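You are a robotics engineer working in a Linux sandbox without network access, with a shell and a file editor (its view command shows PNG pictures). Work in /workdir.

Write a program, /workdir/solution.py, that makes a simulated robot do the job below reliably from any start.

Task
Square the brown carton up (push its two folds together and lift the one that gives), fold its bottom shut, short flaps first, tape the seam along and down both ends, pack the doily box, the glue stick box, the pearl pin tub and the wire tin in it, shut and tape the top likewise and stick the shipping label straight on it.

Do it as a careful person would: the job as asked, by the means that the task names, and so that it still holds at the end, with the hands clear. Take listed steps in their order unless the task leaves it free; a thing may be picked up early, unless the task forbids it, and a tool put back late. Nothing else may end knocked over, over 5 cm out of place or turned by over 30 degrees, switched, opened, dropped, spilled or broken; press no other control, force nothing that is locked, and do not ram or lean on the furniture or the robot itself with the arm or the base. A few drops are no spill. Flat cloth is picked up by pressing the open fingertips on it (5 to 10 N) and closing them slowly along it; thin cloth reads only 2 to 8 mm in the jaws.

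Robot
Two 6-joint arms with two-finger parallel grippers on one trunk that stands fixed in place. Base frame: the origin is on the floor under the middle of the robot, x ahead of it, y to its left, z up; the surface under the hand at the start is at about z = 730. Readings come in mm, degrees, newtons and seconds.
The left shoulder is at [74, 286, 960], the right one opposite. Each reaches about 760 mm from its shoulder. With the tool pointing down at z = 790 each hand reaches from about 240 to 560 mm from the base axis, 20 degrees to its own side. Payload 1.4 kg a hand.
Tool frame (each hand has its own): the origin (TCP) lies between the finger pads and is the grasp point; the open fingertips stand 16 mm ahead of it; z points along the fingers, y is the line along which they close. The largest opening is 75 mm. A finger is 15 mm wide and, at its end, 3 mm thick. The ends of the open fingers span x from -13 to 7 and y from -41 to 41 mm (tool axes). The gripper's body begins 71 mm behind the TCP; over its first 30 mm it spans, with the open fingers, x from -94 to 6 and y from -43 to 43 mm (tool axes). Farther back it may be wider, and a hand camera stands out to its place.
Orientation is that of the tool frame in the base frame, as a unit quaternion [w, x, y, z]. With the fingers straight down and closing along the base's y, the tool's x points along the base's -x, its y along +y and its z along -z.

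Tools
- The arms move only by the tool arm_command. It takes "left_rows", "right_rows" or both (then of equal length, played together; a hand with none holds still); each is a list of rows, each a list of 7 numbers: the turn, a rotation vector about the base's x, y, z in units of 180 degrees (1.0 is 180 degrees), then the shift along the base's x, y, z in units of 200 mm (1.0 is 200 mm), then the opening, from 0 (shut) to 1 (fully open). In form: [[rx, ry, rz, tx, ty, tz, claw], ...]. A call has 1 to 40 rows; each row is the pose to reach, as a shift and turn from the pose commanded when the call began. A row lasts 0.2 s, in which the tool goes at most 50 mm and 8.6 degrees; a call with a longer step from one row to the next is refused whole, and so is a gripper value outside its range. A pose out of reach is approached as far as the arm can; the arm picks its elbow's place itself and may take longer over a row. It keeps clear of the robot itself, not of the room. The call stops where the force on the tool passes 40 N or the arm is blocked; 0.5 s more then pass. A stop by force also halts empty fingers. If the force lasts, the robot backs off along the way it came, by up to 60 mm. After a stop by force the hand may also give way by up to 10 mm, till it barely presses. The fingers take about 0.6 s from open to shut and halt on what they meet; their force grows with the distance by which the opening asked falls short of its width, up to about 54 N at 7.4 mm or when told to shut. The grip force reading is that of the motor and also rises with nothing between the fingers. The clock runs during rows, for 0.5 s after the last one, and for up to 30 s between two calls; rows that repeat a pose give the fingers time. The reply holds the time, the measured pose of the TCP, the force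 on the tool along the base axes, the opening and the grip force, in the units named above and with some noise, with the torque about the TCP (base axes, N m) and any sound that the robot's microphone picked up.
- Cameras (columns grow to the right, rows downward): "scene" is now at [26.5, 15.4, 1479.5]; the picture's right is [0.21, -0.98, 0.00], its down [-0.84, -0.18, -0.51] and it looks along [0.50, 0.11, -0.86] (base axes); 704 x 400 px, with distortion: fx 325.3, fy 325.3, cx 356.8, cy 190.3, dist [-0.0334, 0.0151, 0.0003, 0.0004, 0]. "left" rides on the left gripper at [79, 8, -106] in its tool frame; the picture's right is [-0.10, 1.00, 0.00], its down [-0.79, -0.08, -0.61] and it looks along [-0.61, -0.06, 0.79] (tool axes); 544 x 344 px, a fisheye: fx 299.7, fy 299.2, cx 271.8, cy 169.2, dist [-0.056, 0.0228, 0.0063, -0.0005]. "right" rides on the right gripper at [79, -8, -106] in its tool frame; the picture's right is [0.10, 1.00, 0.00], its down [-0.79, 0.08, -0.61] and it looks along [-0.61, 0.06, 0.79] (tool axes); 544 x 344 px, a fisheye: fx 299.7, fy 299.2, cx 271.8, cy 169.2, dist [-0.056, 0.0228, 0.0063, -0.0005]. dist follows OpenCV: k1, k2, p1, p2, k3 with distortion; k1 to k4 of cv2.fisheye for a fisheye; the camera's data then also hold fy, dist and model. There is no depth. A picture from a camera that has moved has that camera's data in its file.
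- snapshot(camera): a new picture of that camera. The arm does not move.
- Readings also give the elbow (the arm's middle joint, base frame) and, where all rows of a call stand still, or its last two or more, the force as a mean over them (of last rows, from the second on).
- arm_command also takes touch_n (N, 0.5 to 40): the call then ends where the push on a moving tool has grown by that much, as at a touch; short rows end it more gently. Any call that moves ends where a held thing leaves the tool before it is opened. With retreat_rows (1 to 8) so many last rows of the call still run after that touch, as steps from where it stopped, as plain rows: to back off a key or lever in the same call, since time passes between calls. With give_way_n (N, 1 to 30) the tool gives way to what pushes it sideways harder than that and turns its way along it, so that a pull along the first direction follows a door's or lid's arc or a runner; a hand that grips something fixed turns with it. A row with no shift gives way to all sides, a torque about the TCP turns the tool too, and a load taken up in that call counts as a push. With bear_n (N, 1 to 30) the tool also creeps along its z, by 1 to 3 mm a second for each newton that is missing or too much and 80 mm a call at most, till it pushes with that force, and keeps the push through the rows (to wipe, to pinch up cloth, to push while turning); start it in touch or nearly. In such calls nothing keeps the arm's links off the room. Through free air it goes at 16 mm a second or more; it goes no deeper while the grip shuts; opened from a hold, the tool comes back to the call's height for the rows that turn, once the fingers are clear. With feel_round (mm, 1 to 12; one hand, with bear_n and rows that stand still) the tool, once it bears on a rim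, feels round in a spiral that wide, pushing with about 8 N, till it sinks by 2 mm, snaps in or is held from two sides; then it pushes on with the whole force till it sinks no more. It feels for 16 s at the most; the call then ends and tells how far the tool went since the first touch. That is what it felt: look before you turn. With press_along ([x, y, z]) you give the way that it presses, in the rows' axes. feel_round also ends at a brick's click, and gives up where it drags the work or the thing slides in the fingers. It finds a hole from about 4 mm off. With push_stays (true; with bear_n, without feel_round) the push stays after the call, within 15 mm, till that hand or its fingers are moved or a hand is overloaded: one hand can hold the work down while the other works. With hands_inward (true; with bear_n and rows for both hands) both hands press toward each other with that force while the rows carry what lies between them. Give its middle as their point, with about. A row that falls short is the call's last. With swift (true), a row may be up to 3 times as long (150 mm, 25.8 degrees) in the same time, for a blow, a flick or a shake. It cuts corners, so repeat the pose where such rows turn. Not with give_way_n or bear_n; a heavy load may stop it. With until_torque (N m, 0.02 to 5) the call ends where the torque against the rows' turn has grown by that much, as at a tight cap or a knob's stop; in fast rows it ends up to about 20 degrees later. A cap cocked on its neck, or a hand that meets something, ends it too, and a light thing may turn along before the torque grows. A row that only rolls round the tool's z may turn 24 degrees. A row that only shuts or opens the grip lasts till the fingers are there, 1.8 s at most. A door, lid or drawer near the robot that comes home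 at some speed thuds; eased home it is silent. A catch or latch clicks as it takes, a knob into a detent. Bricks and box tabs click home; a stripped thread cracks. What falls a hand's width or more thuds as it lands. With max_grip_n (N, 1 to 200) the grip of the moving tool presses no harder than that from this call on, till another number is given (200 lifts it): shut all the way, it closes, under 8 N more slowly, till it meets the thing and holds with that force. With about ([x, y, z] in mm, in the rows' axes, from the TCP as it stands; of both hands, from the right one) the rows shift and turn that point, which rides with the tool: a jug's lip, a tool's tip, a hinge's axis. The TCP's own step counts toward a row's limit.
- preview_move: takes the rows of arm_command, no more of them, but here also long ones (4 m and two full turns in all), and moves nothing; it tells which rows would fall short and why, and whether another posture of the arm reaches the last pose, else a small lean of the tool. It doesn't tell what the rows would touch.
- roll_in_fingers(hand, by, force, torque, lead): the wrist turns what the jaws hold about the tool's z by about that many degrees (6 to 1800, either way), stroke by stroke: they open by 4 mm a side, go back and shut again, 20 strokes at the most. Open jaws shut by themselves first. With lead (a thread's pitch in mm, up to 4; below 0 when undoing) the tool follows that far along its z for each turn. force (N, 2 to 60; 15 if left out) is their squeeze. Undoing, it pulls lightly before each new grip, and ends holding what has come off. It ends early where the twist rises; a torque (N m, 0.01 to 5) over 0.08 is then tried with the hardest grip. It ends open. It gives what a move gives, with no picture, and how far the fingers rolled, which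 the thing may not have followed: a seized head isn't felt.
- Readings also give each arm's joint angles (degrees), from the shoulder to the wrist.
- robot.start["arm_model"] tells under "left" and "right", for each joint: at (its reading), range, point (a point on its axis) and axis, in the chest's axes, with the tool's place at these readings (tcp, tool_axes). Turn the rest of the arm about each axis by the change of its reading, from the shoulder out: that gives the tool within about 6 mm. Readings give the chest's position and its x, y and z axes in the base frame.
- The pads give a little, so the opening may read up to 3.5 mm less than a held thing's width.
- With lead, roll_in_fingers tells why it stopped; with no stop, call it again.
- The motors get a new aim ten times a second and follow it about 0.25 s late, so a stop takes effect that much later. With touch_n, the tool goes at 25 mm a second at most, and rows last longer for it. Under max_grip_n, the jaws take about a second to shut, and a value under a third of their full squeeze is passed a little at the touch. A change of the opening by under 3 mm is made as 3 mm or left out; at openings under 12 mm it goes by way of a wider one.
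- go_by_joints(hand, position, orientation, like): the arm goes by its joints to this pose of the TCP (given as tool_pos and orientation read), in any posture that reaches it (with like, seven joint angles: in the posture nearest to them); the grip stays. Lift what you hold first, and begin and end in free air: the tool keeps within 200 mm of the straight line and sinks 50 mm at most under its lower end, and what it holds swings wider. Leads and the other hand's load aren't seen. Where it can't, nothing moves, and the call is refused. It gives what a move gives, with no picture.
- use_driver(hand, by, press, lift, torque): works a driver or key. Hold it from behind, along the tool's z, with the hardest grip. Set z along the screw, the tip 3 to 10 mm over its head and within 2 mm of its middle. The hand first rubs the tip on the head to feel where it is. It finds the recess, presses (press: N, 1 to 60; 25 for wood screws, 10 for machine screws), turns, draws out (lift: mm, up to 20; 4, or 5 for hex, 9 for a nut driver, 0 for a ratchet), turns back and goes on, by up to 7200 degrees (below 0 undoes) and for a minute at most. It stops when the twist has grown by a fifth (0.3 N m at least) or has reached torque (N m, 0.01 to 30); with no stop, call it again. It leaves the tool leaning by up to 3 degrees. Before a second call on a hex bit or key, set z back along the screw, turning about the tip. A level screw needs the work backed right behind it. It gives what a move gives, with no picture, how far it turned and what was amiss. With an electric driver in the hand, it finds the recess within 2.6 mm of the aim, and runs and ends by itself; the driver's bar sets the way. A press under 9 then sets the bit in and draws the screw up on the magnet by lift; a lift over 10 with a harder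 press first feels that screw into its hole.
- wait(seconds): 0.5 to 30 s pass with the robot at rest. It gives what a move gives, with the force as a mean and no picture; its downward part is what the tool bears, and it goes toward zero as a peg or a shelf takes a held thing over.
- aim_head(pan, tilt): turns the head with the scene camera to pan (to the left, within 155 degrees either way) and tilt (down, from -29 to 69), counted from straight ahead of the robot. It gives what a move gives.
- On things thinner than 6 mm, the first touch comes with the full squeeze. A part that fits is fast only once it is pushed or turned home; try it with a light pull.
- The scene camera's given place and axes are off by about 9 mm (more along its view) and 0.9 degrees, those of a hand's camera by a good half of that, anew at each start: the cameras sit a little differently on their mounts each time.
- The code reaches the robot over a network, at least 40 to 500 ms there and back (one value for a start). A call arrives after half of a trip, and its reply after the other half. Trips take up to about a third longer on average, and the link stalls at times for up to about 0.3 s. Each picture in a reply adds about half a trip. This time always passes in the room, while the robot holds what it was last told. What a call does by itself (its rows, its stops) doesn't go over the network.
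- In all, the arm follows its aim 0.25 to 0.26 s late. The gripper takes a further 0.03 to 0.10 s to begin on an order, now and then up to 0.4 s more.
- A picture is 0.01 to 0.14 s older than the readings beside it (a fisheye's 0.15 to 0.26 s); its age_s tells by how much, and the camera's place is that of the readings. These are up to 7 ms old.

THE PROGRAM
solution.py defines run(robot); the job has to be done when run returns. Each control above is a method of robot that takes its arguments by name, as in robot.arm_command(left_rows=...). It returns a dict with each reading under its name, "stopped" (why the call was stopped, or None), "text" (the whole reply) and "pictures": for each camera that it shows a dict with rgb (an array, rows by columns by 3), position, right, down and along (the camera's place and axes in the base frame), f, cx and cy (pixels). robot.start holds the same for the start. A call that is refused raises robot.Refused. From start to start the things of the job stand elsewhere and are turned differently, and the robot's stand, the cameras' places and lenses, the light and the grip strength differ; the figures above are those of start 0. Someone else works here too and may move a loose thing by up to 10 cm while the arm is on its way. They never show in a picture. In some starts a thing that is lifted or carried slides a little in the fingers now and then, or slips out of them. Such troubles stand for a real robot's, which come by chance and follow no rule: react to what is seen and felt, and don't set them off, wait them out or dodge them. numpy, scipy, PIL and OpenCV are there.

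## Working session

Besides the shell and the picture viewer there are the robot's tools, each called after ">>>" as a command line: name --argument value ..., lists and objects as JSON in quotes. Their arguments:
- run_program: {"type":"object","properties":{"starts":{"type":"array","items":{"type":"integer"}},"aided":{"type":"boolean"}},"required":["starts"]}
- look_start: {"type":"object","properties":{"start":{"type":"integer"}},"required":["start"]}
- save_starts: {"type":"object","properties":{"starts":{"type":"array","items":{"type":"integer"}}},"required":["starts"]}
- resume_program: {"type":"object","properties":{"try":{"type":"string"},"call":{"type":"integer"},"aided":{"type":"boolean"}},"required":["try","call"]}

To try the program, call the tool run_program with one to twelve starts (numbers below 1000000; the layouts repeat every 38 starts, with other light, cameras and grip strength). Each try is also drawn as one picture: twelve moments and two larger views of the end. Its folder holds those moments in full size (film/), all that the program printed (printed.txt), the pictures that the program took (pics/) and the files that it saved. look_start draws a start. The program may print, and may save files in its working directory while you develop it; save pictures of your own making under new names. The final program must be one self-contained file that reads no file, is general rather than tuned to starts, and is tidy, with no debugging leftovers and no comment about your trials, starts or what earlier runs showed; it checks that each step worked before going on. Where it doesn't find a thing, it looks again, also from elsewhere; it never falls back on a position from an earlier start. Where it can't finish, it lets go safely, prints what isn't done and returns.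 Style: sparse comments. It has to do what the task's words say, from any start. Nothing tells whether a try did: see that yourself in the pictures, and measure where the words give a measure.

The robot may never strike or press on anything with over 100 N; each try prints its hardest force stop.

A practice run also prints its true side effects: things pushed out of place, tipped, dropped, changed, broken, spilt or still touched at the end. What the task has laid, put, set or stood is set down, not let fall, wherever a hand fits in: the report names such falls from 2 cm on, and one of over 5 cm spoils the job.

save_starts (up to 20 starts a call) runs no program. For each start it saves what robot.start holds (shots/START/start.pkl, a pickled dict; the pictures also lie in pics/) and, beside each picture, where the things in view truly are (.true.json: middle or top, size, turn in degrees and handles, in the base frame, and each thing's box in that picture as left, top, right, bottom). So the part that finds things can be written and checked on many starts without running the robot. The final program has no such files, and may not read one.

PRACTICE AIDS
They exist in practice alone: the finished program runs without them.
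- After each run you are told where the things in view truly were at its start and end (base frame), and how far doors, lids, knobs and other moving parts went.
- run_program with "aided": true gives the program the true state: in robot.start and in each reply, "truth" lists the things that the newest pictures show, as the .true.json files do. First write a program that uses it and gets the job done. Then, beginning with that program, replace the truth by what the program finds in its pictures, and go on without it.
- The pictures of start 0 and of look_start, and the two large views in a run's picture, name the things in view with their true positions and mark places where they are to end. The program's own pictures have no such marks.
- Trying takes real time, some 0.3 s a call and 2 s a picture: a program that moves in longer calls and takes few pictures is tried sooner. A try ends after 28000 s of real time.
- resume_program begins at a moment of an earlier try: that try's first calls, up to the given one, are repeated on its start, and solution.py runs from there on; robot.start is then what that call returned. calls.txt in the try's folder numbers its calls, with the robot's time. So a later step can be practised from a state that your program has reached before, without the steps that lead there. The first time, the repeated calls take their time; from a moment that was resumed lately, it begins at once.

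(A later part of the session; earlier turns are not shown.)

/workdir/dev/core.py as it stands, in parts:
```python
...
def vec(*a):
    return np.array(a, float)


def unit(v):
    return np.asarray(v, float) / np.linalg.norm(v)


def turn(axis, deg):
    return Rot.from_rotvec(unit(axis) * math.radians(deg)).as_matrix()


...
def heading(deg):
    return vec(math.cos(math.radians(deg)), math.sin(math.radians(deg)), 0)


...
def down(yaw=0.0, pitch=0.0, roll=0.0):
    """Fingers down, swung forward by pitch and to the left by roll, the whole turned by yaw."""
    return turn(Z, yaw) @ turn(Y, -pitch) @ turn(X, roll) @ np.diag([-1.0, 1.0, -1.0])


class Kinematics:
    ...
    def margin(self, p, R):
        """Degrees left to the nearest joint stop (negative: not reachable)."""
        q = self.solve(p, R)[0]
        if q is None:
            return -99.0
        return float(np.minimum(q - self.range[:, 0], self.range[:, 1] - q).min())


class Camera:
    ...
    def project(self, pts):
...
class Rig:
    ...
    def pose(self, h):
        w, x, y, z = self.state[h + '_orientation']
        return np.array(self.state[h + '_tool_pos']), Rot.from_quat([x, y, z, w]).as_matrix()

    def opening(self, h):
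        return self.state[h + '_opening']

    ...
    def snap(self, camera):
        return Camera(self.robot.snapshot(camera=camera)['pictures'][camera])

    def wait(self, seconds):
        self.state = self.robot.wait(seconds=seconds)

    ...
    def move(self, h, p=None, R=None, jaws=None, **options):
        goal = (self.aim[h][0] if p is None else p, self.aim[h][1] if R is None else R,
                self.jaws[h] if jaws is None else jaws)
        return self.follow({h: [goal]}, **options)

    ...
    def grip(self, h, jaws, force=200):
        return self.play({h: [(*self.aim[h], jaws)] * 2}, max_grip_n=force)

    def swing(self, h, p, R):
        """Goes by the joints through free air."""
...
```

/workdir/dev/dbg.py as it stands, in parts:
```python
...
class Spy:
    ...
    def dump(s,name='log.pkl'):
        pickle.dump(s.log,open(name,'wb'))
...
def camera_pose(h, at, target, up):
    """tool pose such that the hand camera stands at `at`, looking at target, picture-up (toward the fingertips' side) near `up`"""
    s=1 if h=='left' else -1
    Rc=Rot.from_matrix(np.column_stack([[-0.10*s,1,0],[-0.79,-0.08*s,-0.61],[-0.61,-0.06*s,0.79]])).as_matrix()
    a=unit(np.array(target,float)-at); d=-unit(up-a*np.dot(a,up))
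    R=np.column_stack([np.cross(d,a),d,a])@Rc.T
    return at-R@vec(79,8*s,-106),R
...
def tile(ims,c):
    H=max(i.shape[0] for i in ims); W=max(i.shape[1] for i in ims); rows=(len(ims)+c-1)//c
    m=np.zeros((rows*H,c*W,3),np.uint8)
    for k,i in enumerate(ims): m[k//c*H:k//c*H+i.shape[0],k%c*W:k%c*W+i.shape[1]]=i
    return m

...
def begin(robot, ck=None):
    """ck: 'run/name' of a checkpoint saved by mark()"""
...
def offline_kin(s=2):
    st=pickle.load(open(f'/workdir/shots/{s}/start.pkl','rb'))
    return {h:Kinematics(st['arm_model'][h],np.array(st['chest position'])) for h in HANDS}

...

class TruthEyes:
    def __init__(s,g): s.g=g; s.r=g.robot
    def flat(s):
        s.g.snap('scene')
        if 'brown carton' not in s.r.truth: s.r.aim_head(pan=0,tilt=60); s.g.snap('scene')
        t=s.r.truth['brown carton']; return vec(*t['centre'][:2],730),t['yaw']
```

>>> run_program --starts '[78]' --aided true

```text
start 78: the program ran to its end; ended at 102 s after 72 calls; force stops 0; side effects: none; picture: runs/023_start78/film.png
truly, at the start (base frame, mm): brown carton middle [386.0, 0.0, 732.0], turned -88.0 degrees; doily box middle [496.0, 194.0, 746.0], turned -64.0 degrees; brown carton inside top [347.0, -1.0, 803.0], turned -88.0 degrees; glue stick box middle [346.0, 247.0, 741.0], turned -36.0 degrees; pearl pin tub middle [630.0, -142.0, 747.0], turned 127.0 degrees; wire tin middle [788.0, -315.0, 743.0], turned 159.0 degrees; shipping label middle [539.0, 330.0, 805.0], turned -91.0 degrees; doily ruffle middle [285.0, 574.0, 769.0], turned 31.0 degrees; ribbon bow middle [390.0, 595.0, 762.0], turned 101.0 degrees; doily ruffle middle [202.0, 558.0, 769.0], turned -16.0 degrees; doily ruffle middle [268.0, 659.0, 769.0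], turned -110.0 degrees; doily ruffle middle [351.0, 675.0, 769.0], turned -63.0 degrees; pick board middle [277.0, 617.0, 743.0], turned -79.0 degrees; doily ruffle middle [186.0, 643.0, 769.0], turned -157.0 degrees; teal tape gun middle [497.0, -400.0, 759.0], turned 16.0 degrees; label feeder middle [565.0, 330.0, 767.0], turned -91.0 degrees
truly, at the end (base frame, mm): brown carton middle [361.0, -14.0, 732.0], turned -84.0 degrees; doily box middle [496.0, 194.0, 746.0], turned -64.0 degrees; brown carton inside top [322.0, -19.0, 803.0], turned -84.0 degrees; glue stick box middle [346.0, 247.0, 741.0], turned -36.0 degrees; pearl pin tub middle [630.0, -142.0, 747.0], turned 127.0 degrees; wire tin middle [788.0, -315.0, 743.0], turned 159.0 degrees; shipping label middle [539.0, 330.0, 805.0], turned -91.0 degrees; brown carton left wall middle [358.0, 16.0, 738.0], turned to 2.0 degrees (shut 90.0, open 0.0); brown carton right wall middle [380.0, -184.0, 734.0], turned to 2.0 degrees (shut 90.0, open 0.0); brown carton left bottom flap middle [281.0, 7.0, 738.0], turned to 0.0 degrees (shut 90.0, open 0.0); brown carton right bottom flap middle [303.0, -192.0, 734.0], turned to -0.0 degrees (shut 90.0, open 0.0); brown carton left top flap middle [435.0, 24.0, 738.0], turned to 0.0 degrees (shut 90.0, open 0.0); brown carton back wall middle [377.0, -153.0, 741.0], turned to 178.0 degrees (shut 90.0, open 0.0); brown carton back bottom flap middle [296.0, -162.0, 741.0], turned to 0.0 degrees (shut 90.0, open 0.0); brown carton front bottom flap middle [280.0, -23.0, 732.0], turned to 0.0 degrees (shut 90.0, open 0.0); brown carton back top flap middle [458.0, -144.0, 741.0], turned to 0.0 degrees (shut 90.0, open 0.0)
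truly, parts that move: brown carton left wall turns from 90 (shut) to 0 (open) degrees: 2 at the start, 2 to 5.3 on the way, 2 at the end; brown carton right wall turns from 90 (shut) to 0 (open) degrees: 2 at the start, 2 to 5.3 on the way, 2 at the end; brown carton left bottom flap turns from 90 (shut) to 0 (open) degrees: 0 at the start, 0 to 0 on the way, 0 at the end; brown carton right bottom flap turns from 90 (shut) to 0 (open) degrees: -0 at the start, -0 to -0 on the way, -0 at the end; brown carton right top flap turns from 90 (shut) to 0 (open) degrees: -0 at the start, -0 to -0 on the way, -0 at the end; brown carton left top flap turns from 90 (shut) to 0 (open) degrees: 0 at the start, 0 to 0 on the way, 0 at the end; brown carton back wall turns from 90 (shut) to 0 (open) degrees: 178 at the start, 174.6 to 178 on the way, 178 at the end; brown carton back bottom flap turns from 90 (shut) to 0 (open) degrees: 0 at the start, 0 to 0 on the way, 0 at the end
(18, 32, 35) z 10.6 21.7 -> 16.6 26.7 span 348.2 | 13: F-0 dz13 (2.0, 0) | 16: F-1 dz20 (2.0, 0) | 17: F0 dz28 (2.0, 0) | 20: F2 dz32 (2.0, 0) | 24: F0 dz37 (2.0, 0)
(14, 32, 35) z 11.2 20.6 -> 12.9 21.2 span 362.9 | 13: F11 dz1 (2.0, 0) | 16: F15 dz3 (2.9, 0) | 17: F15 dz10 (5.3, 0)
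(10, 32, 35) z 11.3 19.9 -> 12.8 21.3 span 361.4 | 13: F14 dz1 (2.0, 0) | 16: F14 dz3 (2.8, 0) | 17: F15 dz8 (4.8, 0)
(6, 32, 35) z 11.1 18.7 -> 14.1 19.8 span 360.0 | 13: F13 dz2 (2.0, 0) | 16: F14 dz4 (2.4, 0) | 17: F15 dz9 (4.7, 0)
(6, 45, 35) z 10.7 18.3 -> 11.7 18.4 span 363.2 | 13: F13 dz1 (2.0, 0) | 16: F15 dz3 (2.7, 0) | 17: F15 dz9 (5.0, 0)
(10, 45, 35) z 10.4 19.5 -> 12.2 20.7 span 364.1 | 13: F12 dz1 (2.0, 0) | 16: F15 dz2 (2.1, 0) | 17: F15 dz8 (4.3, 0)
(14, 25, 35) z 9.6 19.8 -> 11.0 20.9 span 362.0 | 13: F12 dz0 (2.0, 0) | 16: F14 dz2 (2.5, 0) | 17: F16 dz8 (4.6, 0)
```

```bash
cd /workdir; ls -la tmp; cat tmp/k7.py; echo ------; cat tmp/k6.py; echo -----; cat tmp/k5.py
```

```text
total 13140
drwxr-xr-x 2 agent agent    4096 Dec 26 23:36 .
drwxr-xr-x 8 agent agent    4096 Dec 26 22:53 ..
-rw-r--r-- 1 agent agent 2091087 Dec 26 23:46 a.png
-rw-r--r-- 1 agent agent     843 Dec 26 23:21 k1.py
-rw-r--r-- 1 agent agent    1590 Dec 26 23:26 k2.py
-rw-r--r-- 1 agent agent    1070 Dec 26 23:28 k3.py
-rw-r--r-- 1 agent agent     733 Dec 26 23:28 k4.py
-rw-r--r-- 1 agent agent     448 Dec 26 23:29 k5.py
-rw-r--r-- 1 agent agent    1017 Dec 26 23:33 k6.py
-rw-r--r-- 1 agent agent     880 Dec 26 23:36 k7.py
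-rw-r--r-- 1 agent agent 3337510 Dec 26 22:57 m0.png
-rw-r--r-- 1 agent agent 3014454 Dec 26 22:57 m1.png
-rw-r--r-- 1 agent agent 2481799 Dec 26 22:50 m2.png
-rw-r--r-- 1 agent agent     493 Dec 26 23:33 p1.py
-rw-r--r-- 1 agent agent 1270681 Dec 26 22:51 poster.png
-rw-r--r-- 1 agent agent 1209033 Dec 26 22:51 tab.png
import sys; sys.path.insert(0,'/workdir/dev')
from dbg import *
K=offline_kin()
h='left'
for s,nm in((-1,'left flap'),(1,'right flap')):
  print(nm,'grasp margin/plate for pitch 20,30,40')
  for cx,cy,yaw in((330,-60,-55),(330,-60,-70),(330,20,-70),(330,-140,-70),(370,-60,-55),(370,-60,-70),(370,-60,-85),(420,-60,-70),(420,-60,-55)):
    u=heading(yaw); v=np.cross(Z,u); c=vec(cx,cy,730)
    p=c+s*u*102-v*95+Z*(73+15)
    print(f'  {cx},{cy},{yaw}: ',' '.join(f'{K[h].margin(p,down(yaw+270,-pt)):4.0f}/{min(plate_clear(p-k*down(yaw+270,-pt)[:,2],down(yaw+270,-pt)) for k in(0,25,50)):3.0f}' for pt in(20,30,40)))
  print(' final, lean -70,-60,-50,-40')
  for cx,cy in((400,-100),(400,-30)):
    for yf in(-40,-30,-20,-10,0):
        u=heading(yf)
        print(f'  {cx},{cy},{yf}: ',' '.join(f"{K[h].margin(vec(cx,cy,950)+s*u*102,down(yf+270,l)):4.0f}" for l in(70,60,50,40)))
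------
import sys; sys.path.insert(0,'/workdir/dev')
from dbg import *
K=offline_kin()
HP=np.array([[x,y,z] for x in(-94,6) for y in(-43,43) for z in(-71,-101)]+[[92,0,-100],[-44,30,-166],[-44,-30,-166],[-84,0,-166],[-4,0,-166]])
def low(p,R): return (p+HP@R.T)
for beta in(90,75,57):
  for cx,cy in((400,-50),(440,-50)):
    n=heading(beta); f=heading(beta-90)
    print('beta',beta,cx,cy)
    for z in(800,900):
      row=f'  z{z}'
      for sg in(-120,-90,-60,-30,0,30,60,90,120):
        # sg=0: camera toward the robot, line vertical ; +90 camera up
        x0=-f*math.cos(math.radians(sg))+Z*math.sin(math.radians(sg))
        y=np.cross(n,x0); best=(-99,0)
        for tau in range(-45,41,5):
            R=turn(y,tau)@frame(n,y); p=vec(cx,cy,z)-n*74-R@vec(0,0,16)
            m=K['right'].margin(p,R); P=low(p,R)
            if P[:,2].min()<755: continue
            if ((P[:,0]<175)&(P[:,2]<875)).any(): continue
            if m>best[0]: best=(m,tau)
        row+=f' {best[0]:4.0f}({best[1]:3d})'
      print(row)
-----
import sys; sys.path.insert(0,'/workdir/dev')
from dbg import *
K=offline_kin()
for h,s in(('left',-1),('right',1)):
 for cx,cy in((400,-100),(420,-30)):
  print(h,cx,cy,'lean 0,-10,-20,-30,-40 at z=945 | z=975')
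  for yf in(-120,-90,-70,-55,-40,-30,-20,-10):
    u=heading(yf); row=f'  {yf:4d}'
    for z in(945,975):
        row+=' '.join(f"{K[h].margin(vec(cx,cy,z)+s*u*102,down(yf+90,l)):4.0f}" for l in(0,-10,-20,-30,-40))+' |'
    print(row)
```

```bash
cd /workdir; ls runs/003_start2/pics runs/004_start2/pics runs/005_start2/pics runs/006_start2/pics| grep png | tr '\n' ' '; cat runs/004_start2/solution.py | head -40
```

```text
000_left.png 000_right.png 000_scene.png 000_left.png 000_right.png 000_scene.png 002_right.png 004_right.png 006_right.png 009_left.png 000_left.png 000_right.png 000_scene.png 001_scene.png 004_right.png 008_right.png 011_right.png 015_right.png 018_right.png 022_right.png 026_right.png 029_right.png 000_left.png 000_right.png 000_scene.png 006_scene.png 007_left.png 008_right.png 011_scene.png 012_left.png 013_right.png import time, os, sys
import numpy as np
from scipy.spatial.transform import Rotation as Rot

def Rq(q): return Rot.from_quat([q[1],q[2],q[3],q[0]])
DOWN=Rot.from_matrix(np.diag([-1.,1,-1]))

def run(robot):
    print(os.getcwd(), [a for a in dir(robot) if not a.startswith('_')])
    s=robot.start
    print(s.keys())
    cmd={h:[np.array(s[h+'_tool_pos']),Rq(s[h+'_orientation'])] for h in ('left','right')}
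    def go(h,p,R,claw=1):
        p0,R0=cmd[h]; p=np.array(p,float)
        rv=(R*R0.inv()).as_rotvec(); d=p-p0
        n=int(max(np.linalg.norm(d)/30,np.degrees(np.linalg.norm(rv))/7))+1
        rows=[list(rv*k/n/np.pi)+list(d*k/n/200)+[claw] for k in range(1,n+1)]
        t=time.time()
        r=robot.arm_command(**{h+'_rows':rows})
        print('go',h,p,n,'real',time.time()-t, list(r.get('pictures',{}).keys()))
        print(r['text'])
        cmd[h]=[p,R]
        return r
    E=lambda *a: Rot.from_euler('xyz',a,degrees=True)
    r=go('right',(440,-390,900),E(0,25,0)*DOWN)
    print(r.keys())
    t=time.time(); r=robot.snapshot(camera='right'); print(time.time()-t, r['text'], r.keys())
    r=go('right',(520,-370,850),E(0,25,0)*DOWN)
    robot.snapshot(camera='right')
    r=go('right',(440,-400,850),E(0,0,0)*DOWN)
    robot.snapshot(camera='right')
    r=go('left',(450,330,860),E(0,-15,0)*DOWN)
    robot.snapshot(camera='left')
    t=time.time(); r=robot.wait(seconds=1); print(time.time()-t, r['text'])
    r=robot.preview_move(right_rows=[[0,0,0,3,0,0,1]]); print(r)
    r=robot.aim_head(pan=-30,tilt=55); print(r['text'],r.get('pictures',{}).keys())
```

View /workdir/tmp/poster.png

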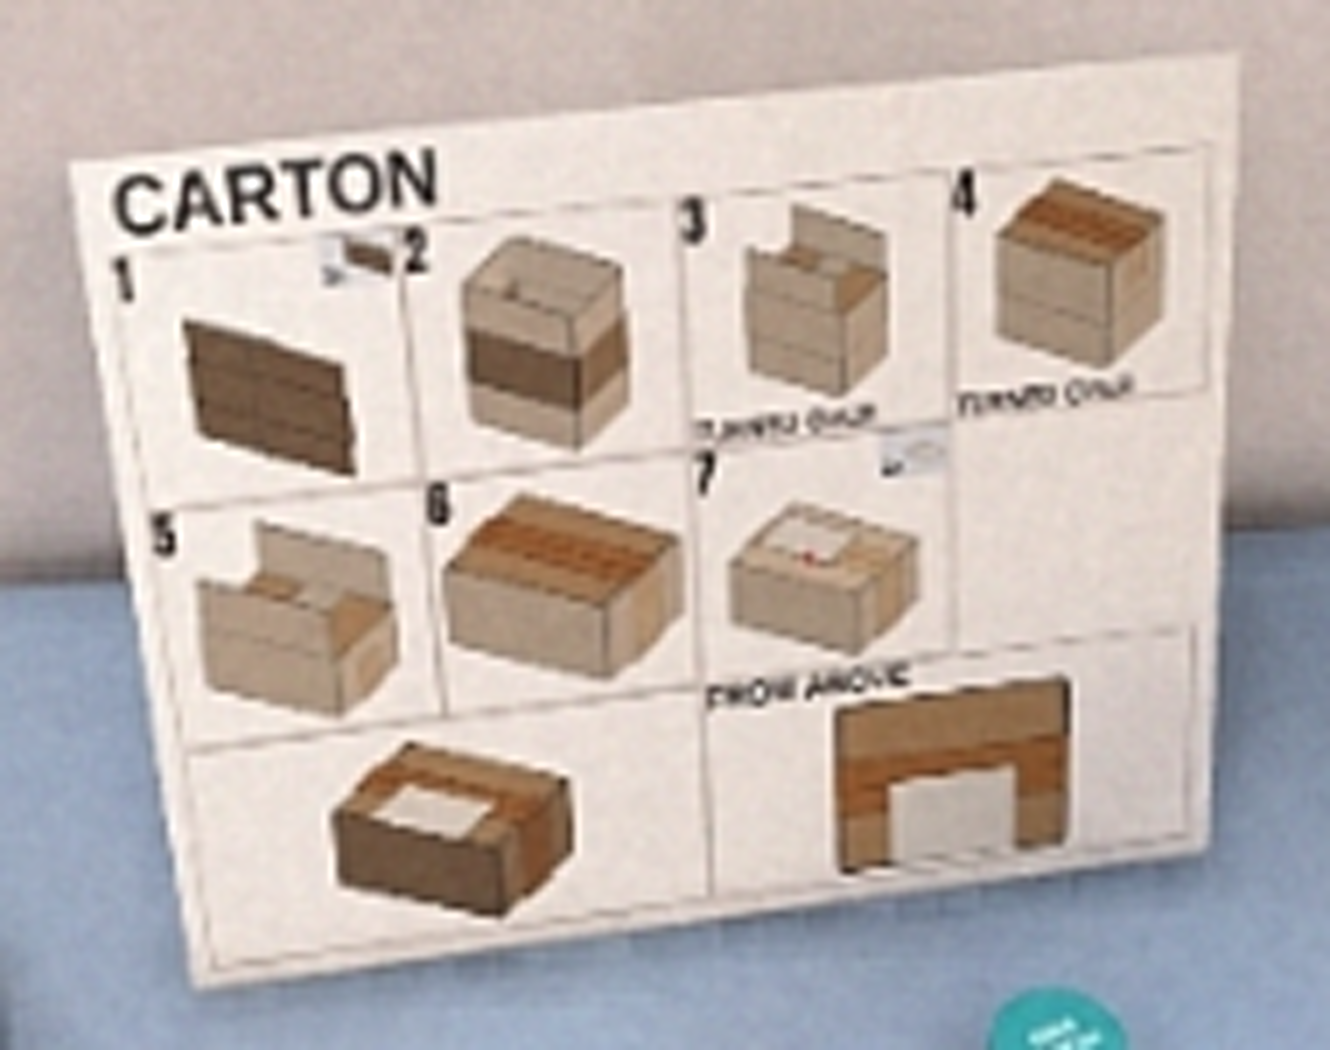

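```bash
cd /workdir; python3 dev/montage.py 005 008_right 011_right 015_right 018_right 022_right 026_right -s 0.9 -c 3
```

```text
/workdir/runs/005_start2 6 (620, 1470, 3)
```

View /workdir/tmp/a.png

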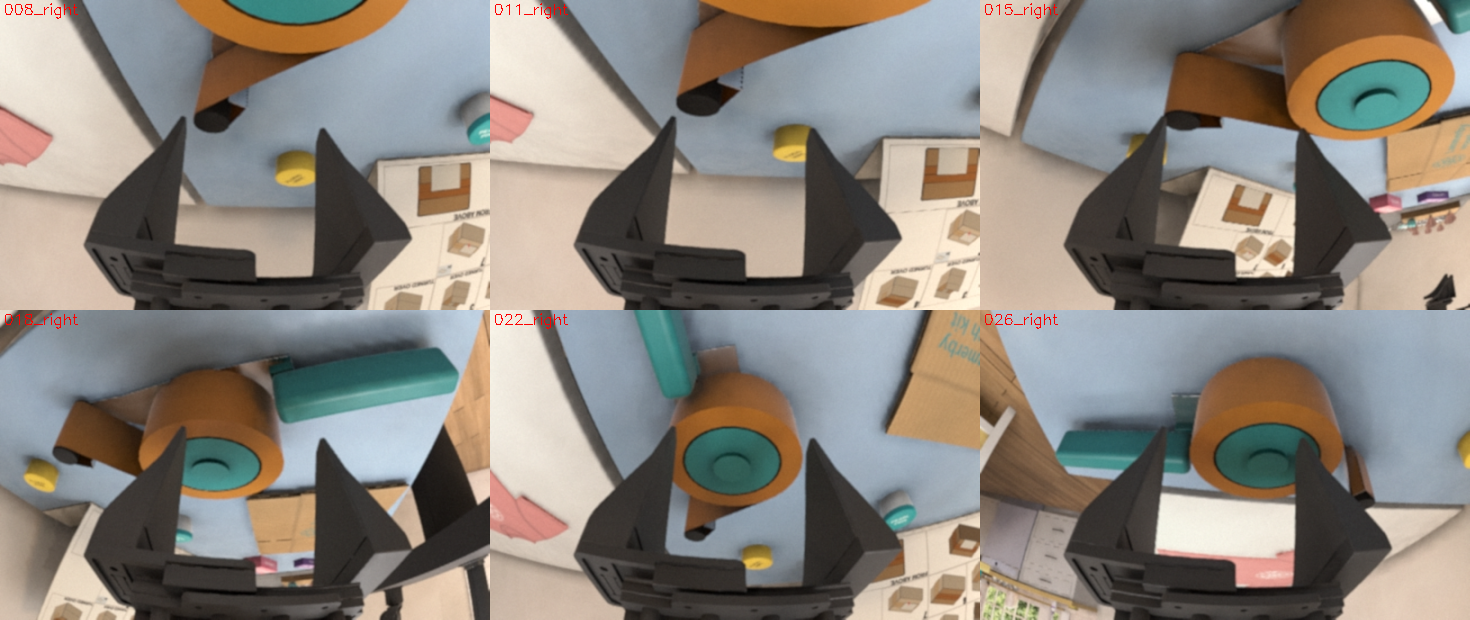

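```bash
cd /workdir; cat > solution.py <<'EOF'
import sys; sys.path.insert(0,'/workdir/dev')
from dbg import *
from job import *
def run(robot):
    robot,g,ex=begin(robot); robot.quiet=2
    T=vec(400,-120,900)
    best=None
    for a in range(0,60,5):
      for up in (vec(1,0,0),vec(1,0,-1),vec(0,0,-1),vec(-1,0,-1),vec(-1,0,0),vec(1,0,1),vec(0,0,1)):
        at=T+vec(30,0,40)+turn(X,a/4)@vec(0,230,0)
        p,R=camera_pose('left',at,T+vec(30,0,70),up)
        m=g.kin['left'].margin(p,R)
        if best is None or m>best[0]: best=(m,p,R)
    print(best[0])
    g.move('right',vec(400,-300,950),down(0),75)
    g.swing('left',*best[1:])
    out=[]
    for yaw,jaws in ((0,75),(0,0),(90,0),(90,75)):
        g.move('right',T,down(yaw),jaws); g.wait(1)
        cam=g.snap('left'); out.append((cam,g.pose('right')))
    pickle.dump(out,open('views.pkl','wb'))
EOF
```

```text
(no output)
```

>>> run_program --starts '[2]'

```text
start 2: the program ran to its end; ended at 18 s after 14 calls; force stops 0; side effects: none; picture: runs/024_start2/film.png
truly, at the start (base frame, mm): brown carton middle [386.0, 0.0, 732.0], turned -88.0 degrees; doily box middle [496.0, 194.0, 746.0], turned -64.0 degrees; brown carton inside top [347.0, -1.0, 803.0], turned -88.0 degrees; glue stick box middle [346.0, 247.0, 741.0], turned -36.0 degrees; pearl pin tub middle [630.0, -142.0, 747.0], turned 127.0 degrees; wire tin middle [788.0, -315.0, 743.0], turned 159.0 degrees; shipping label middle [539.0, 330.0, 805.0], turned -91.0 degrees; doily ruffle middle [202.0, 558.0, 769.0], turned -16.0 degrees; doily ruffle middle [285.0, 574.0, 769.0], turned 31.0 degrees; doily ruffle middle [186.0, 643.0, 769.0], turned -157.0 degrees; doily ruffle middle [268.0, 659.0, 769.0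], turned -110.0 degrees; ribbon bow middle [390.0, 595.0, 762.0], turned 101.0 degrees; teal tape gun middle [497.0, -400.0, 759.0], turned 16.0 degrees; pick board middle [277.0, 617.0, 743.0], turned -79.0 degrees; doily ruffle middle [351.0, 675.0, 769.0], turned -63.0 degrees; brown carton right bottom flap middle [315.0, -173.0, 734.0], turned to -0.0 degrees (shut 90.0, open 0.0)
truly, at the end (base frame, mm): doily box middle [496.0, 194.0, 746.0], turned -64.0 degrees; brown carton inside top [347.0, -1.0, 803.0], turned -88.0 degrees; glue stick box middle [346.0, 247.0, 741.0], turned -36.0 degrees; pearl pin tub middle [630.0, -142.0, 747.0], turned 127.0 degrees; wire tin middle [788.0, -315.0, 743.0], turned 159.0 degrees; shipping label middle [539.0, 330.0, 805.0], turned -91.0 degrees; brown carton back wall middle [391.0, -140.0, 741.0], turned to 178.0 degrees (shut 90.0, open 0.0); brown carton back top flap middle [472.0, -137.0, 741.0], turned to 0.0 degrees (shut 90.0, open 0.0); brown carton back bottom flap middle [310.0, -143.0, 741.0], turned to 0.0 degrees (shut 90.0, open 0.0); brown carton front top flap middle [467.0, 3.0, 732.0], turned to 0.0 degrees (shut 90.0, open 0.0); brown carton left wall middle [385.0, 30.0, 738.0], turned to 2.0 degrees (shut 90.0, open 0.0); brown carton front bottom flap middle [305.0, -3.0, 732.0], turned to 0.0 degrees (shut 90.0, open 0.0); brown carton left top flap middle [463.0, 33.0, 738.0], turned to 0.0 degrees (shut 90.0, open 0.0); brown carton left bottom flap middle [308.0, 27.0, 738.0], turned to 0.0 degrees (shut 90.0, open 0.0); teal tape gun middle [497.0, -400.0, 759.0], turned 16.0 degrees; leaflet middle [793.0, 18.0, 863.0], turned -73.0 degrees
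truly, parts that move: brown carton right bottom flap turns from 90 (shut) to 0 (open) degrees: -0 at the start, -0 to -0 on the way, -0 at the end; brown carton right wall turns from 90 (shut) to 0 (open) degrees: 2 at the start, 2 to 2 on the way, 2 at the end; brown carton right top flap turns from 90 (shut) to 0 (open) degrees: -0 at the start, -0 to -0 on the way, -0 at the end; brown carton back wall turns from 90 (shut) to 0 (open) degrees: 178 at the start, 178 to 178 on the way, 178 at the end; brown carton back top flap turns from 90 (shut) to 0 (open) degrees: 0 at the start, 0 to 0 on the way, 0 at the end; brown carton left wall turns from 90 (shut) to 0 (open) degrees: 2 at the start, 2 to 2 on the way, 2 at the end; brown carton left top flap turns from 90 (shut) to 0 (open) degrees: 0 at the start, 0 to 0 on the way, 0 at the end; brown carton front top flap turns from 90 (shut) to 0 (open) degrees: 0 at the start, 0 to 0 on the way, 0 at the end
58.63752613893166
```

```bash
cd /workdir; cat > tmp/g1.py <<'EOF'
import sys; sys.path.insert(0,'/workdir/dev')
from dbg import *
V=pickle.load(open('runs/024_start2/views.pkl','rb'))
ims=[]
for k,(cam,(p,R)) in enumerate(V):
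    s=2.0
    a=np.arange(-130,110,1/s); z=np.arange(-230,50,1/s)
    A,Zs=np.meshgrid(a,z)
    if k<2: P=np.stack([A,np.full_like(A,(0,0)[k]),Zs],-1)
    else: P=np.stack([np.full_like(A,-10),A,Zs],-1)
    px=cam.project(p+P@R.T).astype(np.float32)
    im=cv2.remap(np.ascontiguousarray(cam.rgb[...,::-1]),px[...,0],px[...,1],cv2.INTER_CUBIC)
    im=(255*(im/255.)**0.55).astype(np.uint8)
    for v in range(-120,110,20):
        for w in range(-220,50,20): cv2.circle(im,(int((v+130)*s),int((w+230)*s)),1,(0,0,255),-1)
    cv2.circle(im,(int(130*s),int(230*s)),4,(0,255,0),1)
    ims.append(im)
cv2.imwrite('tmp/a.png',tile(ims[1:],3))
EOF
python3 tmp/g1.py
```

```text
(no output)
```

View /workdir/tmp/a.png

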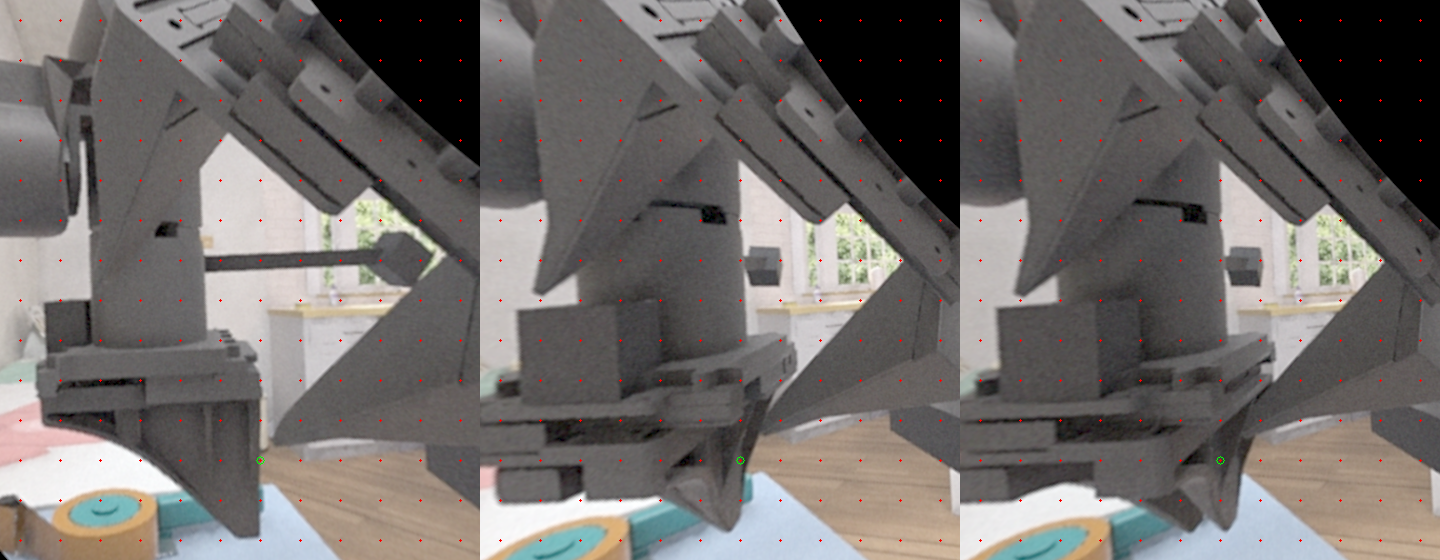

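```bash
cd /workdir; cat > solution.py <<'EOF'
import sys; sys.path.insert(0,'/workdir/dev')
from dbg import *
from job import *
def run(robot):
    robot,g,ex=begin(robot); robot.quiet=2
    g.move('right',vec(380,-250,950),down(0,30),75)
    out=[]
    for jaws in (75,40,0):
        g.grip('right',jaws); g.wait(1)
        out.append((g.snap('right'),g.pose('right'),g.opening('right')))
    T=vec(400,-120,900)
    best=None
    for up in (vec(1,0,0),vec(1,0,-1),vec(0,0,-1),vec(-1,0,-1),vec(-1,0,0),vec(1,0,1),vec(0,0,1)):
        at=T+vec(30,300,40)
        p,R=camera_pose('left',at,T+vec(30,0,40)-unit(up)*90,up)
        m=g.kin['left'].margin(p,R)
        if best is None or m>best[0]: best=(m,p,R)
    g.swing('left',*best[1:])
    for yaw,jaws in ((0,0),(-90,0),(-90,75)):
        g.move('right',T,down(yaw),jaws); g.wait(1)
        out.append((g.snap('left'),g.pose('right'),g.opening('right')))
    pickle.dump(out,open('views.pkl','wb'))
EOF
```

```text
(no output)
```

>>> run_program --starts '[2]' --aided true

```text
start 2: the program ran to its end; ended at 25 s after 20 calls; force stops 0; side effects: none; picture: runs/025_start2/film.png
truly, at the start (base frame, mm): brown carton middle [386.0, 0.0, 732.0], turned -88.0 degrees; doily box middle [496.0, 194.0, 746.0], turned -64.0 degrees; brown carton inside top [347.0, -1.0, 803.0], turned -88.0 degrees; glue stick box middle [346.0, 247.0, 741.0], turned -36.0 degrees; pearl pin tub middle [630.0, -142.0, 747.0], turned 127.0 degrees; wire tin middle [788.0, -315.0, 743.0], turned 159.0 degrees; shipping label middle [539.0, 330.0, 805.0], turned -91.0 degrees; doily ruffle middle [202.0, 558.0, 769.0], turned -16.0 degrees; doily ruffle middle [285.0, 574.0, 769.0], turned 31.0 degrees; doily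 ruffle middle [186.0, 643.0, 769.0], turned -157.0 degrees; doily ruffle middle [268.0, 659.0, 769.0], turned -110.0 degrees; ribbon bow middle [390.0, 595.0, 762.0], turned 101.0 degrees; teal tape gun middle [497.0, -400.0, 759.0], turned 16.0 degrees; pick board middle [277.0, 617.0, 743.0], turned -79.0 degrees; doily ruffle middle [351.0, 675.0, 769.0], turned -63.0 degrees; brown carton right bottom flap middle [315.0, -173.0, 734.0], turned to -0.0 degrees (shut 90.0, open 0.0)
truly, at the end (base frame, mm): doily box middle [496.0, 194.0, 746.0], turned -64.0 degrees; brown carton inside top [347.0, -1.0, 803.0], turned -88.0 degrees; glue stick box middle [346.0, 247.0, 741.0], turned -36.0 degrees; pearl pin tub middle [630.0, -142.0, 747.0], turned 127.0 degrees; wire tin middle [788.0, -315.0, 743.0], turned 159.0 degrees; brown carton back wall middle [391.0, -140.0, 741.0], turned to 178.0 degrees (shut 90.0, open 0.0); brown carton back top flap middle [472.0, -137.0, 741.0], turned to 0.0 degrees (shut 90.0, open 0.0); brown carton back bottom flap middle [310.0, -143.0, 741.0], turned to 0.0 degrees (shut 90.0, open 0.0); brown carton front top flap middle [467.0, 3.0, 732.0], turned to 0.0 degrees (shut 90.0, open 0.0); brown carton left wall middle [385.0, 30.0, 738.0], turned to 2.0 degrees (shut 90.0, open 0.0); brown carton front bottom flap middle [305.0, -3.0, 732.0], turned to 0.0 degrees (shut 90.0, open 0.0); brown carton left top flap middle [463.0, 33.0, 738.0], turned to 0.0 degrees (shut 90.0, open 0.0); brown carton left bottom flap middle [308.0, 27.0, 738.0], turned to 0.0 degrees (shut 90.0, open 0.0); teal tape gun middle [497.0, -400.0, 759.0], turned 16.0 degrees; label feeder middle [565.0, 330.0, 767.0], turned -91.0 degrees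; leaflet middle [793.0, 18.0, 863.0], turned -73.0 degrees
truly, parts that move: brown carton right bottom flap turns from 90 (shut) to 0 (open) degrees: -0 at the start, -0 to -0 on the way, -0 at the end; brown carton right wall turns from 90 (shut) to 0 (open) degrees: 2 at the start, 2 to 2 on the way, 2 at the end; brown carton back wall turns from 90 (shut) to 0 (open) degrees: 178 at the start, 178 to 178 on the way, 178 at the end; brown carton back bottom flap turns from 90 (shut) to 0 (open) degrees: 0 at the start, 0 to 0 on the way, 0 at the end; brown carton right top flap turns from 90 (shut) to 0 (open) degrees: -0 at the start, -0 to -0 on the way, -0 at the end; brown carton back top flap turns from 90 (shut) to 0 (open) degrees: 0 at the start, 0 to 0 on the way, 0 at the end; brown carton left wall turns from 90 (shut) to 0 (open) degrees: 2 at the start, 2 to 2 on the way, 2 at the end; brown carton left top flap turns from 90 (shut) to 0 (open) degrees: 0 at the start, 0 to 0 on the way, 0 at the end
```

```bash
cd /workdir; cat > tmp/g1.py <<'EOF'
import sys; sys.path.insert(0,'/workdir/dev')
from dbg import *
V=pickle.load(open('runs/025_start2/views.pkl','rb'))
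ims=[]
for k,(cam,(p,R),o) in enumerate(V):
    s=2.0
    a=np.arange(-130,110,1/s); z=np.arange(-200,50,1/s)
    A,Zs=np.meshgrid(a,z)
    if k<3:
        a=np.arange(-100,100,1/2.4); z=np.arange(-85,30,1/2.4); A,Zs=np.meshgrid(a,z)
        P=np.stack([np.full_like(A,5),A,Zs],-1)
    elif k==3: P=np.stack([A,np.full_like(A,0),Zs],-1)
    else: P=np.stack([np.full_like(A,0),A,Zs],-1)
    px=cam.project(p+P@R.T).astype(np.float32)
    im=cv2.remap(np.ascontiguousarray(cam.rgb[...,::-1]),px[...,0],px[...,1],cv2.INTER_CUBIC)
    im=(255*(im/255.)**0.6).astype(np.uint8)
    for v in range(-120,110,20):
        for w in range(-200,50,20): cv2.circle(im,(int((v-a[0])/(a[1]-a[0])),int((w-z[0])/(z[1]-z[0]))),1 if v or w else 4,(0,0,255),-1)
    ims.append(im)
cv2.imwrite('tmp/a.png',np.vstack([tile(ims[:3],3),tile(ims[3:],3)]))
EOF
python3 tmp/g1.py
```

```text
(no output)
```

View /workdir/tmp/a.png

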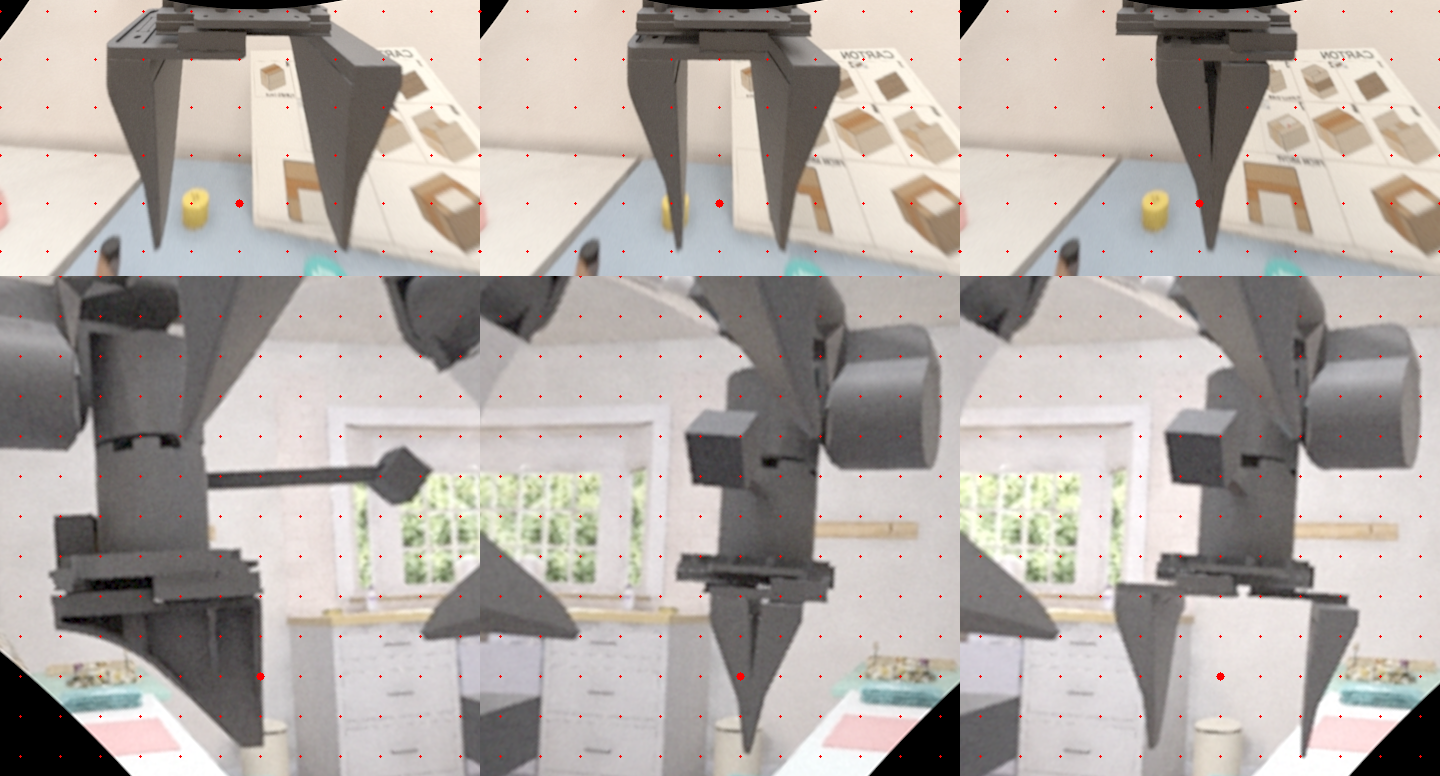

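```bash
cd /workdir; python3 - <<'EOF'
s=open('/workdir/dev/dbg.py').read()
a=s.index('HP=np.array'); b=s.index('class TruthEyes')
s=s[:a]+'''def hand_points(jaws=75):
    g=jaws/2; P=[]
    for s in(-1,1):
        for x,z,t in((7,16,3),(-8,16,3),(-29,-5,10),(-50,-27,16),(-72,-36,19),(-94,-45,23),(-94,-60,23),(7,-60,23),(7,-48,23),(7,-16,13)):
            P+=[(x,s*g,z),(x,s*(g+t),z)]
        P+=[(x,s*43,z) for x in(-94,-44,6) for z in(-60,-82)]
        P+=[(95,s*20,-119),(79,s*20,-103),(79,s*20,-135),(40,0,-117)]
    P+=[(-44+30*math.cos(a),30*math.sin(a),z) for a in np.arange(0,6.2,.785) for z in(-120,-165,-210)]
    return np.array(P,float)
def plate_clear(p,R,jaws=75):
    P=p+hand_points(jaws)@R.T
    return np.maximum(P[:,0]-160,P[:,2]-862).min()
def check(K,h,poses,jaws=75):
    return (round(min(K[h].margin(*w[:2]) for w in poses)),round(min(plate_clear(*w[:2],jaws) for w in poses)))

'''+s[b:]
open('/workdir/dev/dbg.py','w').write(s)
EOF
cat > tmp/k8.py <<'EOF'
import sys; sys.path.insert(0,'/workdir/dev')
from dbg import *
K=offline_kin()
def grasp(c,yaw,t,b,side,du=0):
    u=heading(yaw); v=np.cross(Z,u); T=turn(u,-t)
    f=-v*math.cos(math.radians(b))+Z*math.sin(math.radians(b))
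    H=-v*45.5+Z*145.25+u*du
    piv=v*113.5
    p=c+piv+T@(H+50*f-piv); z=-T@f; x=side*u
    return p,np.column_stack([x,np.cross(z,x),z])
for h,side in(('left',-1),('right',1)):
  for b in(20,30,40):
    print(h,b)
    for cx in(340,380,420):
        print('  ',cx,' '.join(f"{cy},{yaw}:{check(K,h,[grasp(vec(cx,cy,730),yaw,0,b,side)])}" for cy in(-120,0) for yaw in(-105,-90,-70,-50)))
print('end')
for h,side in(('left',-1),('right',1)):
  for b in(0,-15,15):
    row=''
    for yaw in(-90,-60,-33):
      for cx,cy in((370,-60),(410,-60)):
        v=heading(yaw+90); row+=f" {yaw},{cx}:{check(K,h,[grasp(vec(cx,cy,745)-v*187,yaw,90,b,side)])}"
    print(h,b,row)
EOF
python3 tmp/k8.py
```

```text
left 20
   340 -120,-105:(25, -6) -120,-90:(18, 10) -120,-70:(-99, 18) -120,-50:(-99, 35) 0,-105:(27, -6) 0,-90:(19, 10) 0,-70:(6, 18) 0,-50:(-99, 35)
   380 -120,-105:(29, 18) -120,-90:(20, 36) -120,-70:(-99, 43) -120,-50:(-99, 47) 0,-105:(29, 18) 0,-90:(21, 36) 0,-70:(18, 43) 0,-50:(-99, 47)
   420 -120,-105:(34, 43) -120,-90:(22, 44) -120,-70:(-99, 49) -120,-50:(-99, 52) 0,-105:(31, 43) 0,-90:(25, 44) 0,-70:(18, 49) 0,-50:(-99, 52)
left 30
   340 -120,-105:(34, 8) -120,-90:(29, 16) -120,-70:(-99, 17) -120,-50:(-99, 42) 0,-105:(36, 8) 0,-90:(29, 16) 0,-70:(16, 17) 0,-50:(-99, 42)
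   380 -120,-105:(37, 30) -120,-90:(30, 42) -120,-70:(-99, 48) -120,-50:(-99, 72) 0,-105:(36, 30) 0,-90:(31, 42) 0,-70:(24, 48) 0,-50:(-99, 72)
   420 -120,-105:(41, 61) -120,-90:(31, 72) -120,-70:(-99, 72) -120,-50:(-99, 72) 0,-105:(38, 61) 0,-90:(34, 72) 0,-70:(28, 72) 0,-50:(-99, 72)
left 40
   340 -120,-105:(44, 25) -120,-90:(35, 28) -120,-70:(-99, 30) -120,-50:(-99, 46) 0,-105:(43, 25) 0,-90:(39, 28) 0,-70:(20, 30) 0,-50:(-99, 46)
   380 -120,-105:(46, 38) -120,-90:(40, 51) -120,-70:(-99, 59) -120,-50:(-99, 83) 0,-105:(44, 38) 0,-90:(41, 51) 0,-70:(26, 59) 0,-50:(-99, 83)
   420 -120,-105:(49, 67) -120,-90:(41, 86) -120,-70:(-99, 94) -120,-50:(-99, 96) 0,-105:(47, 67) 0,-90:(43, 86) 0,-70:(30, 94) 0,-50:(-99, 96)
right 20
   340 -120,-105:(19, 14) -120,-90:(19, 10) -120,-70:(-4, -6) -120,-50:(-171, -6) 0,-105:(19, 14) 0,-90:(19, 10) 0,-70:(23, -6) 0,-50:(3, -6)
   380 -120,-105:(18, 40) -120,-90:(21, 36) -120,-70:(-3, 18) -120,-50:(-174, 18) 0,-105:(18, 40) 0,-90:(21, 36) 0,-70:(23, 18) 0,-50:(6, 18)
   420 -120,-105:(20, 50) -120,-90:(21, 44) -120,-70:(1, 43) -120,-50:(-5, 55) 0,-105:(18, 50) 0,-90:(25, 44) 0,-70:(26, 43) 0,-50:(12, 55)
right 30
   340 -120,-105:(28, 16) -120,-90:(28, 16) -120,-70:(5, 8) -120,-50:(-182, 8) 0,-105:(27, 16) 0,-90:(29, 16) 0,-70:(30, 8) 0,-50:(11, 8)
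   380 -120,-105:(28, 43) -120,-90:(27, 42) -120,-70:(6, 27) -120,-50:(-2, 29) 0,-105:(28, 43) 0,-90:(31, 42) 0,-70:(30, 27) 0,-50:(14, 29)
   420 -120,-105:(30, 72) -120,-90:(28, 72) -120,-70:(9, 57) -120,-50:(4, 61) 0,-105:(28, 72) 0,-90:(34, 72) 0,-70:(33, 57) 0,-50:(19, 61)
right 40
   340 -120,-105:(38, 30) -120,-90:(33, 28) -120,-70:(14, 25) -120,-50:(6, 25) 0,-105:(29, 30) 0,-90:(39, 28) 0,-70:(38, 25) 0,-50:(21, 25)
   380 -120,-105:(39, 55) -120,-90:(34, 51) -120,-70:(16, 38) -120,-50:(10, 38) 0,-105:(35, 55) 0,-90:(41, 51) 0,-70:(39, 38) 0,-50:(25, 38)
   420 -120,-105:(41, 90) -120,-90:(36, 86) -120,-70:(20, 65) -120,-50:(15, 66) 0,-105:(39, 90) 0,-90:(43, 86) 0,-70:(42, 65) 0,-50:(29, 66)
end
left 0  -90,370:(-99, 221) -90,410:(-99, 261) -60,370:(-99, 211) -60,410:(-99, 247) -33,370:(-99, 195) -33,410:(-99, 211)
left -15  -90,370:(-99, 195) -90,410:(-99, 235) -60,370:(-99, 185) -60,410:(-99, 210) -33,370:(-99, 185) -33,410:(-99, 191)
left 15  -90,370:(-99, 248) -90,410:(-99, 288) -60,370:(-99, 240) -60,410:(-99, 280) -33,370:(-99, 195) -33,410:(-99, 223)
right 0  -90,370:(-8, 221) -90,410:(-99, 261) -60,370:(-5, 173) -60,410:(-99, 213) -33,370:(2, 137) -33,410:(-11, 177)
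right -15  -90,370:(22, 195) -90,410:(17, 235) -60,370:(28, 150) -60,410:(24, 190) -33,370:(16, 125) -33,410:(12, 163)
right 15  -90,370:(-99, 248) -90,410:(-99, 288) -60,370:(-99, 196) -60,410:(-99, 236) -33,370:(-99, 152) -33,410:(-99, 192)
```

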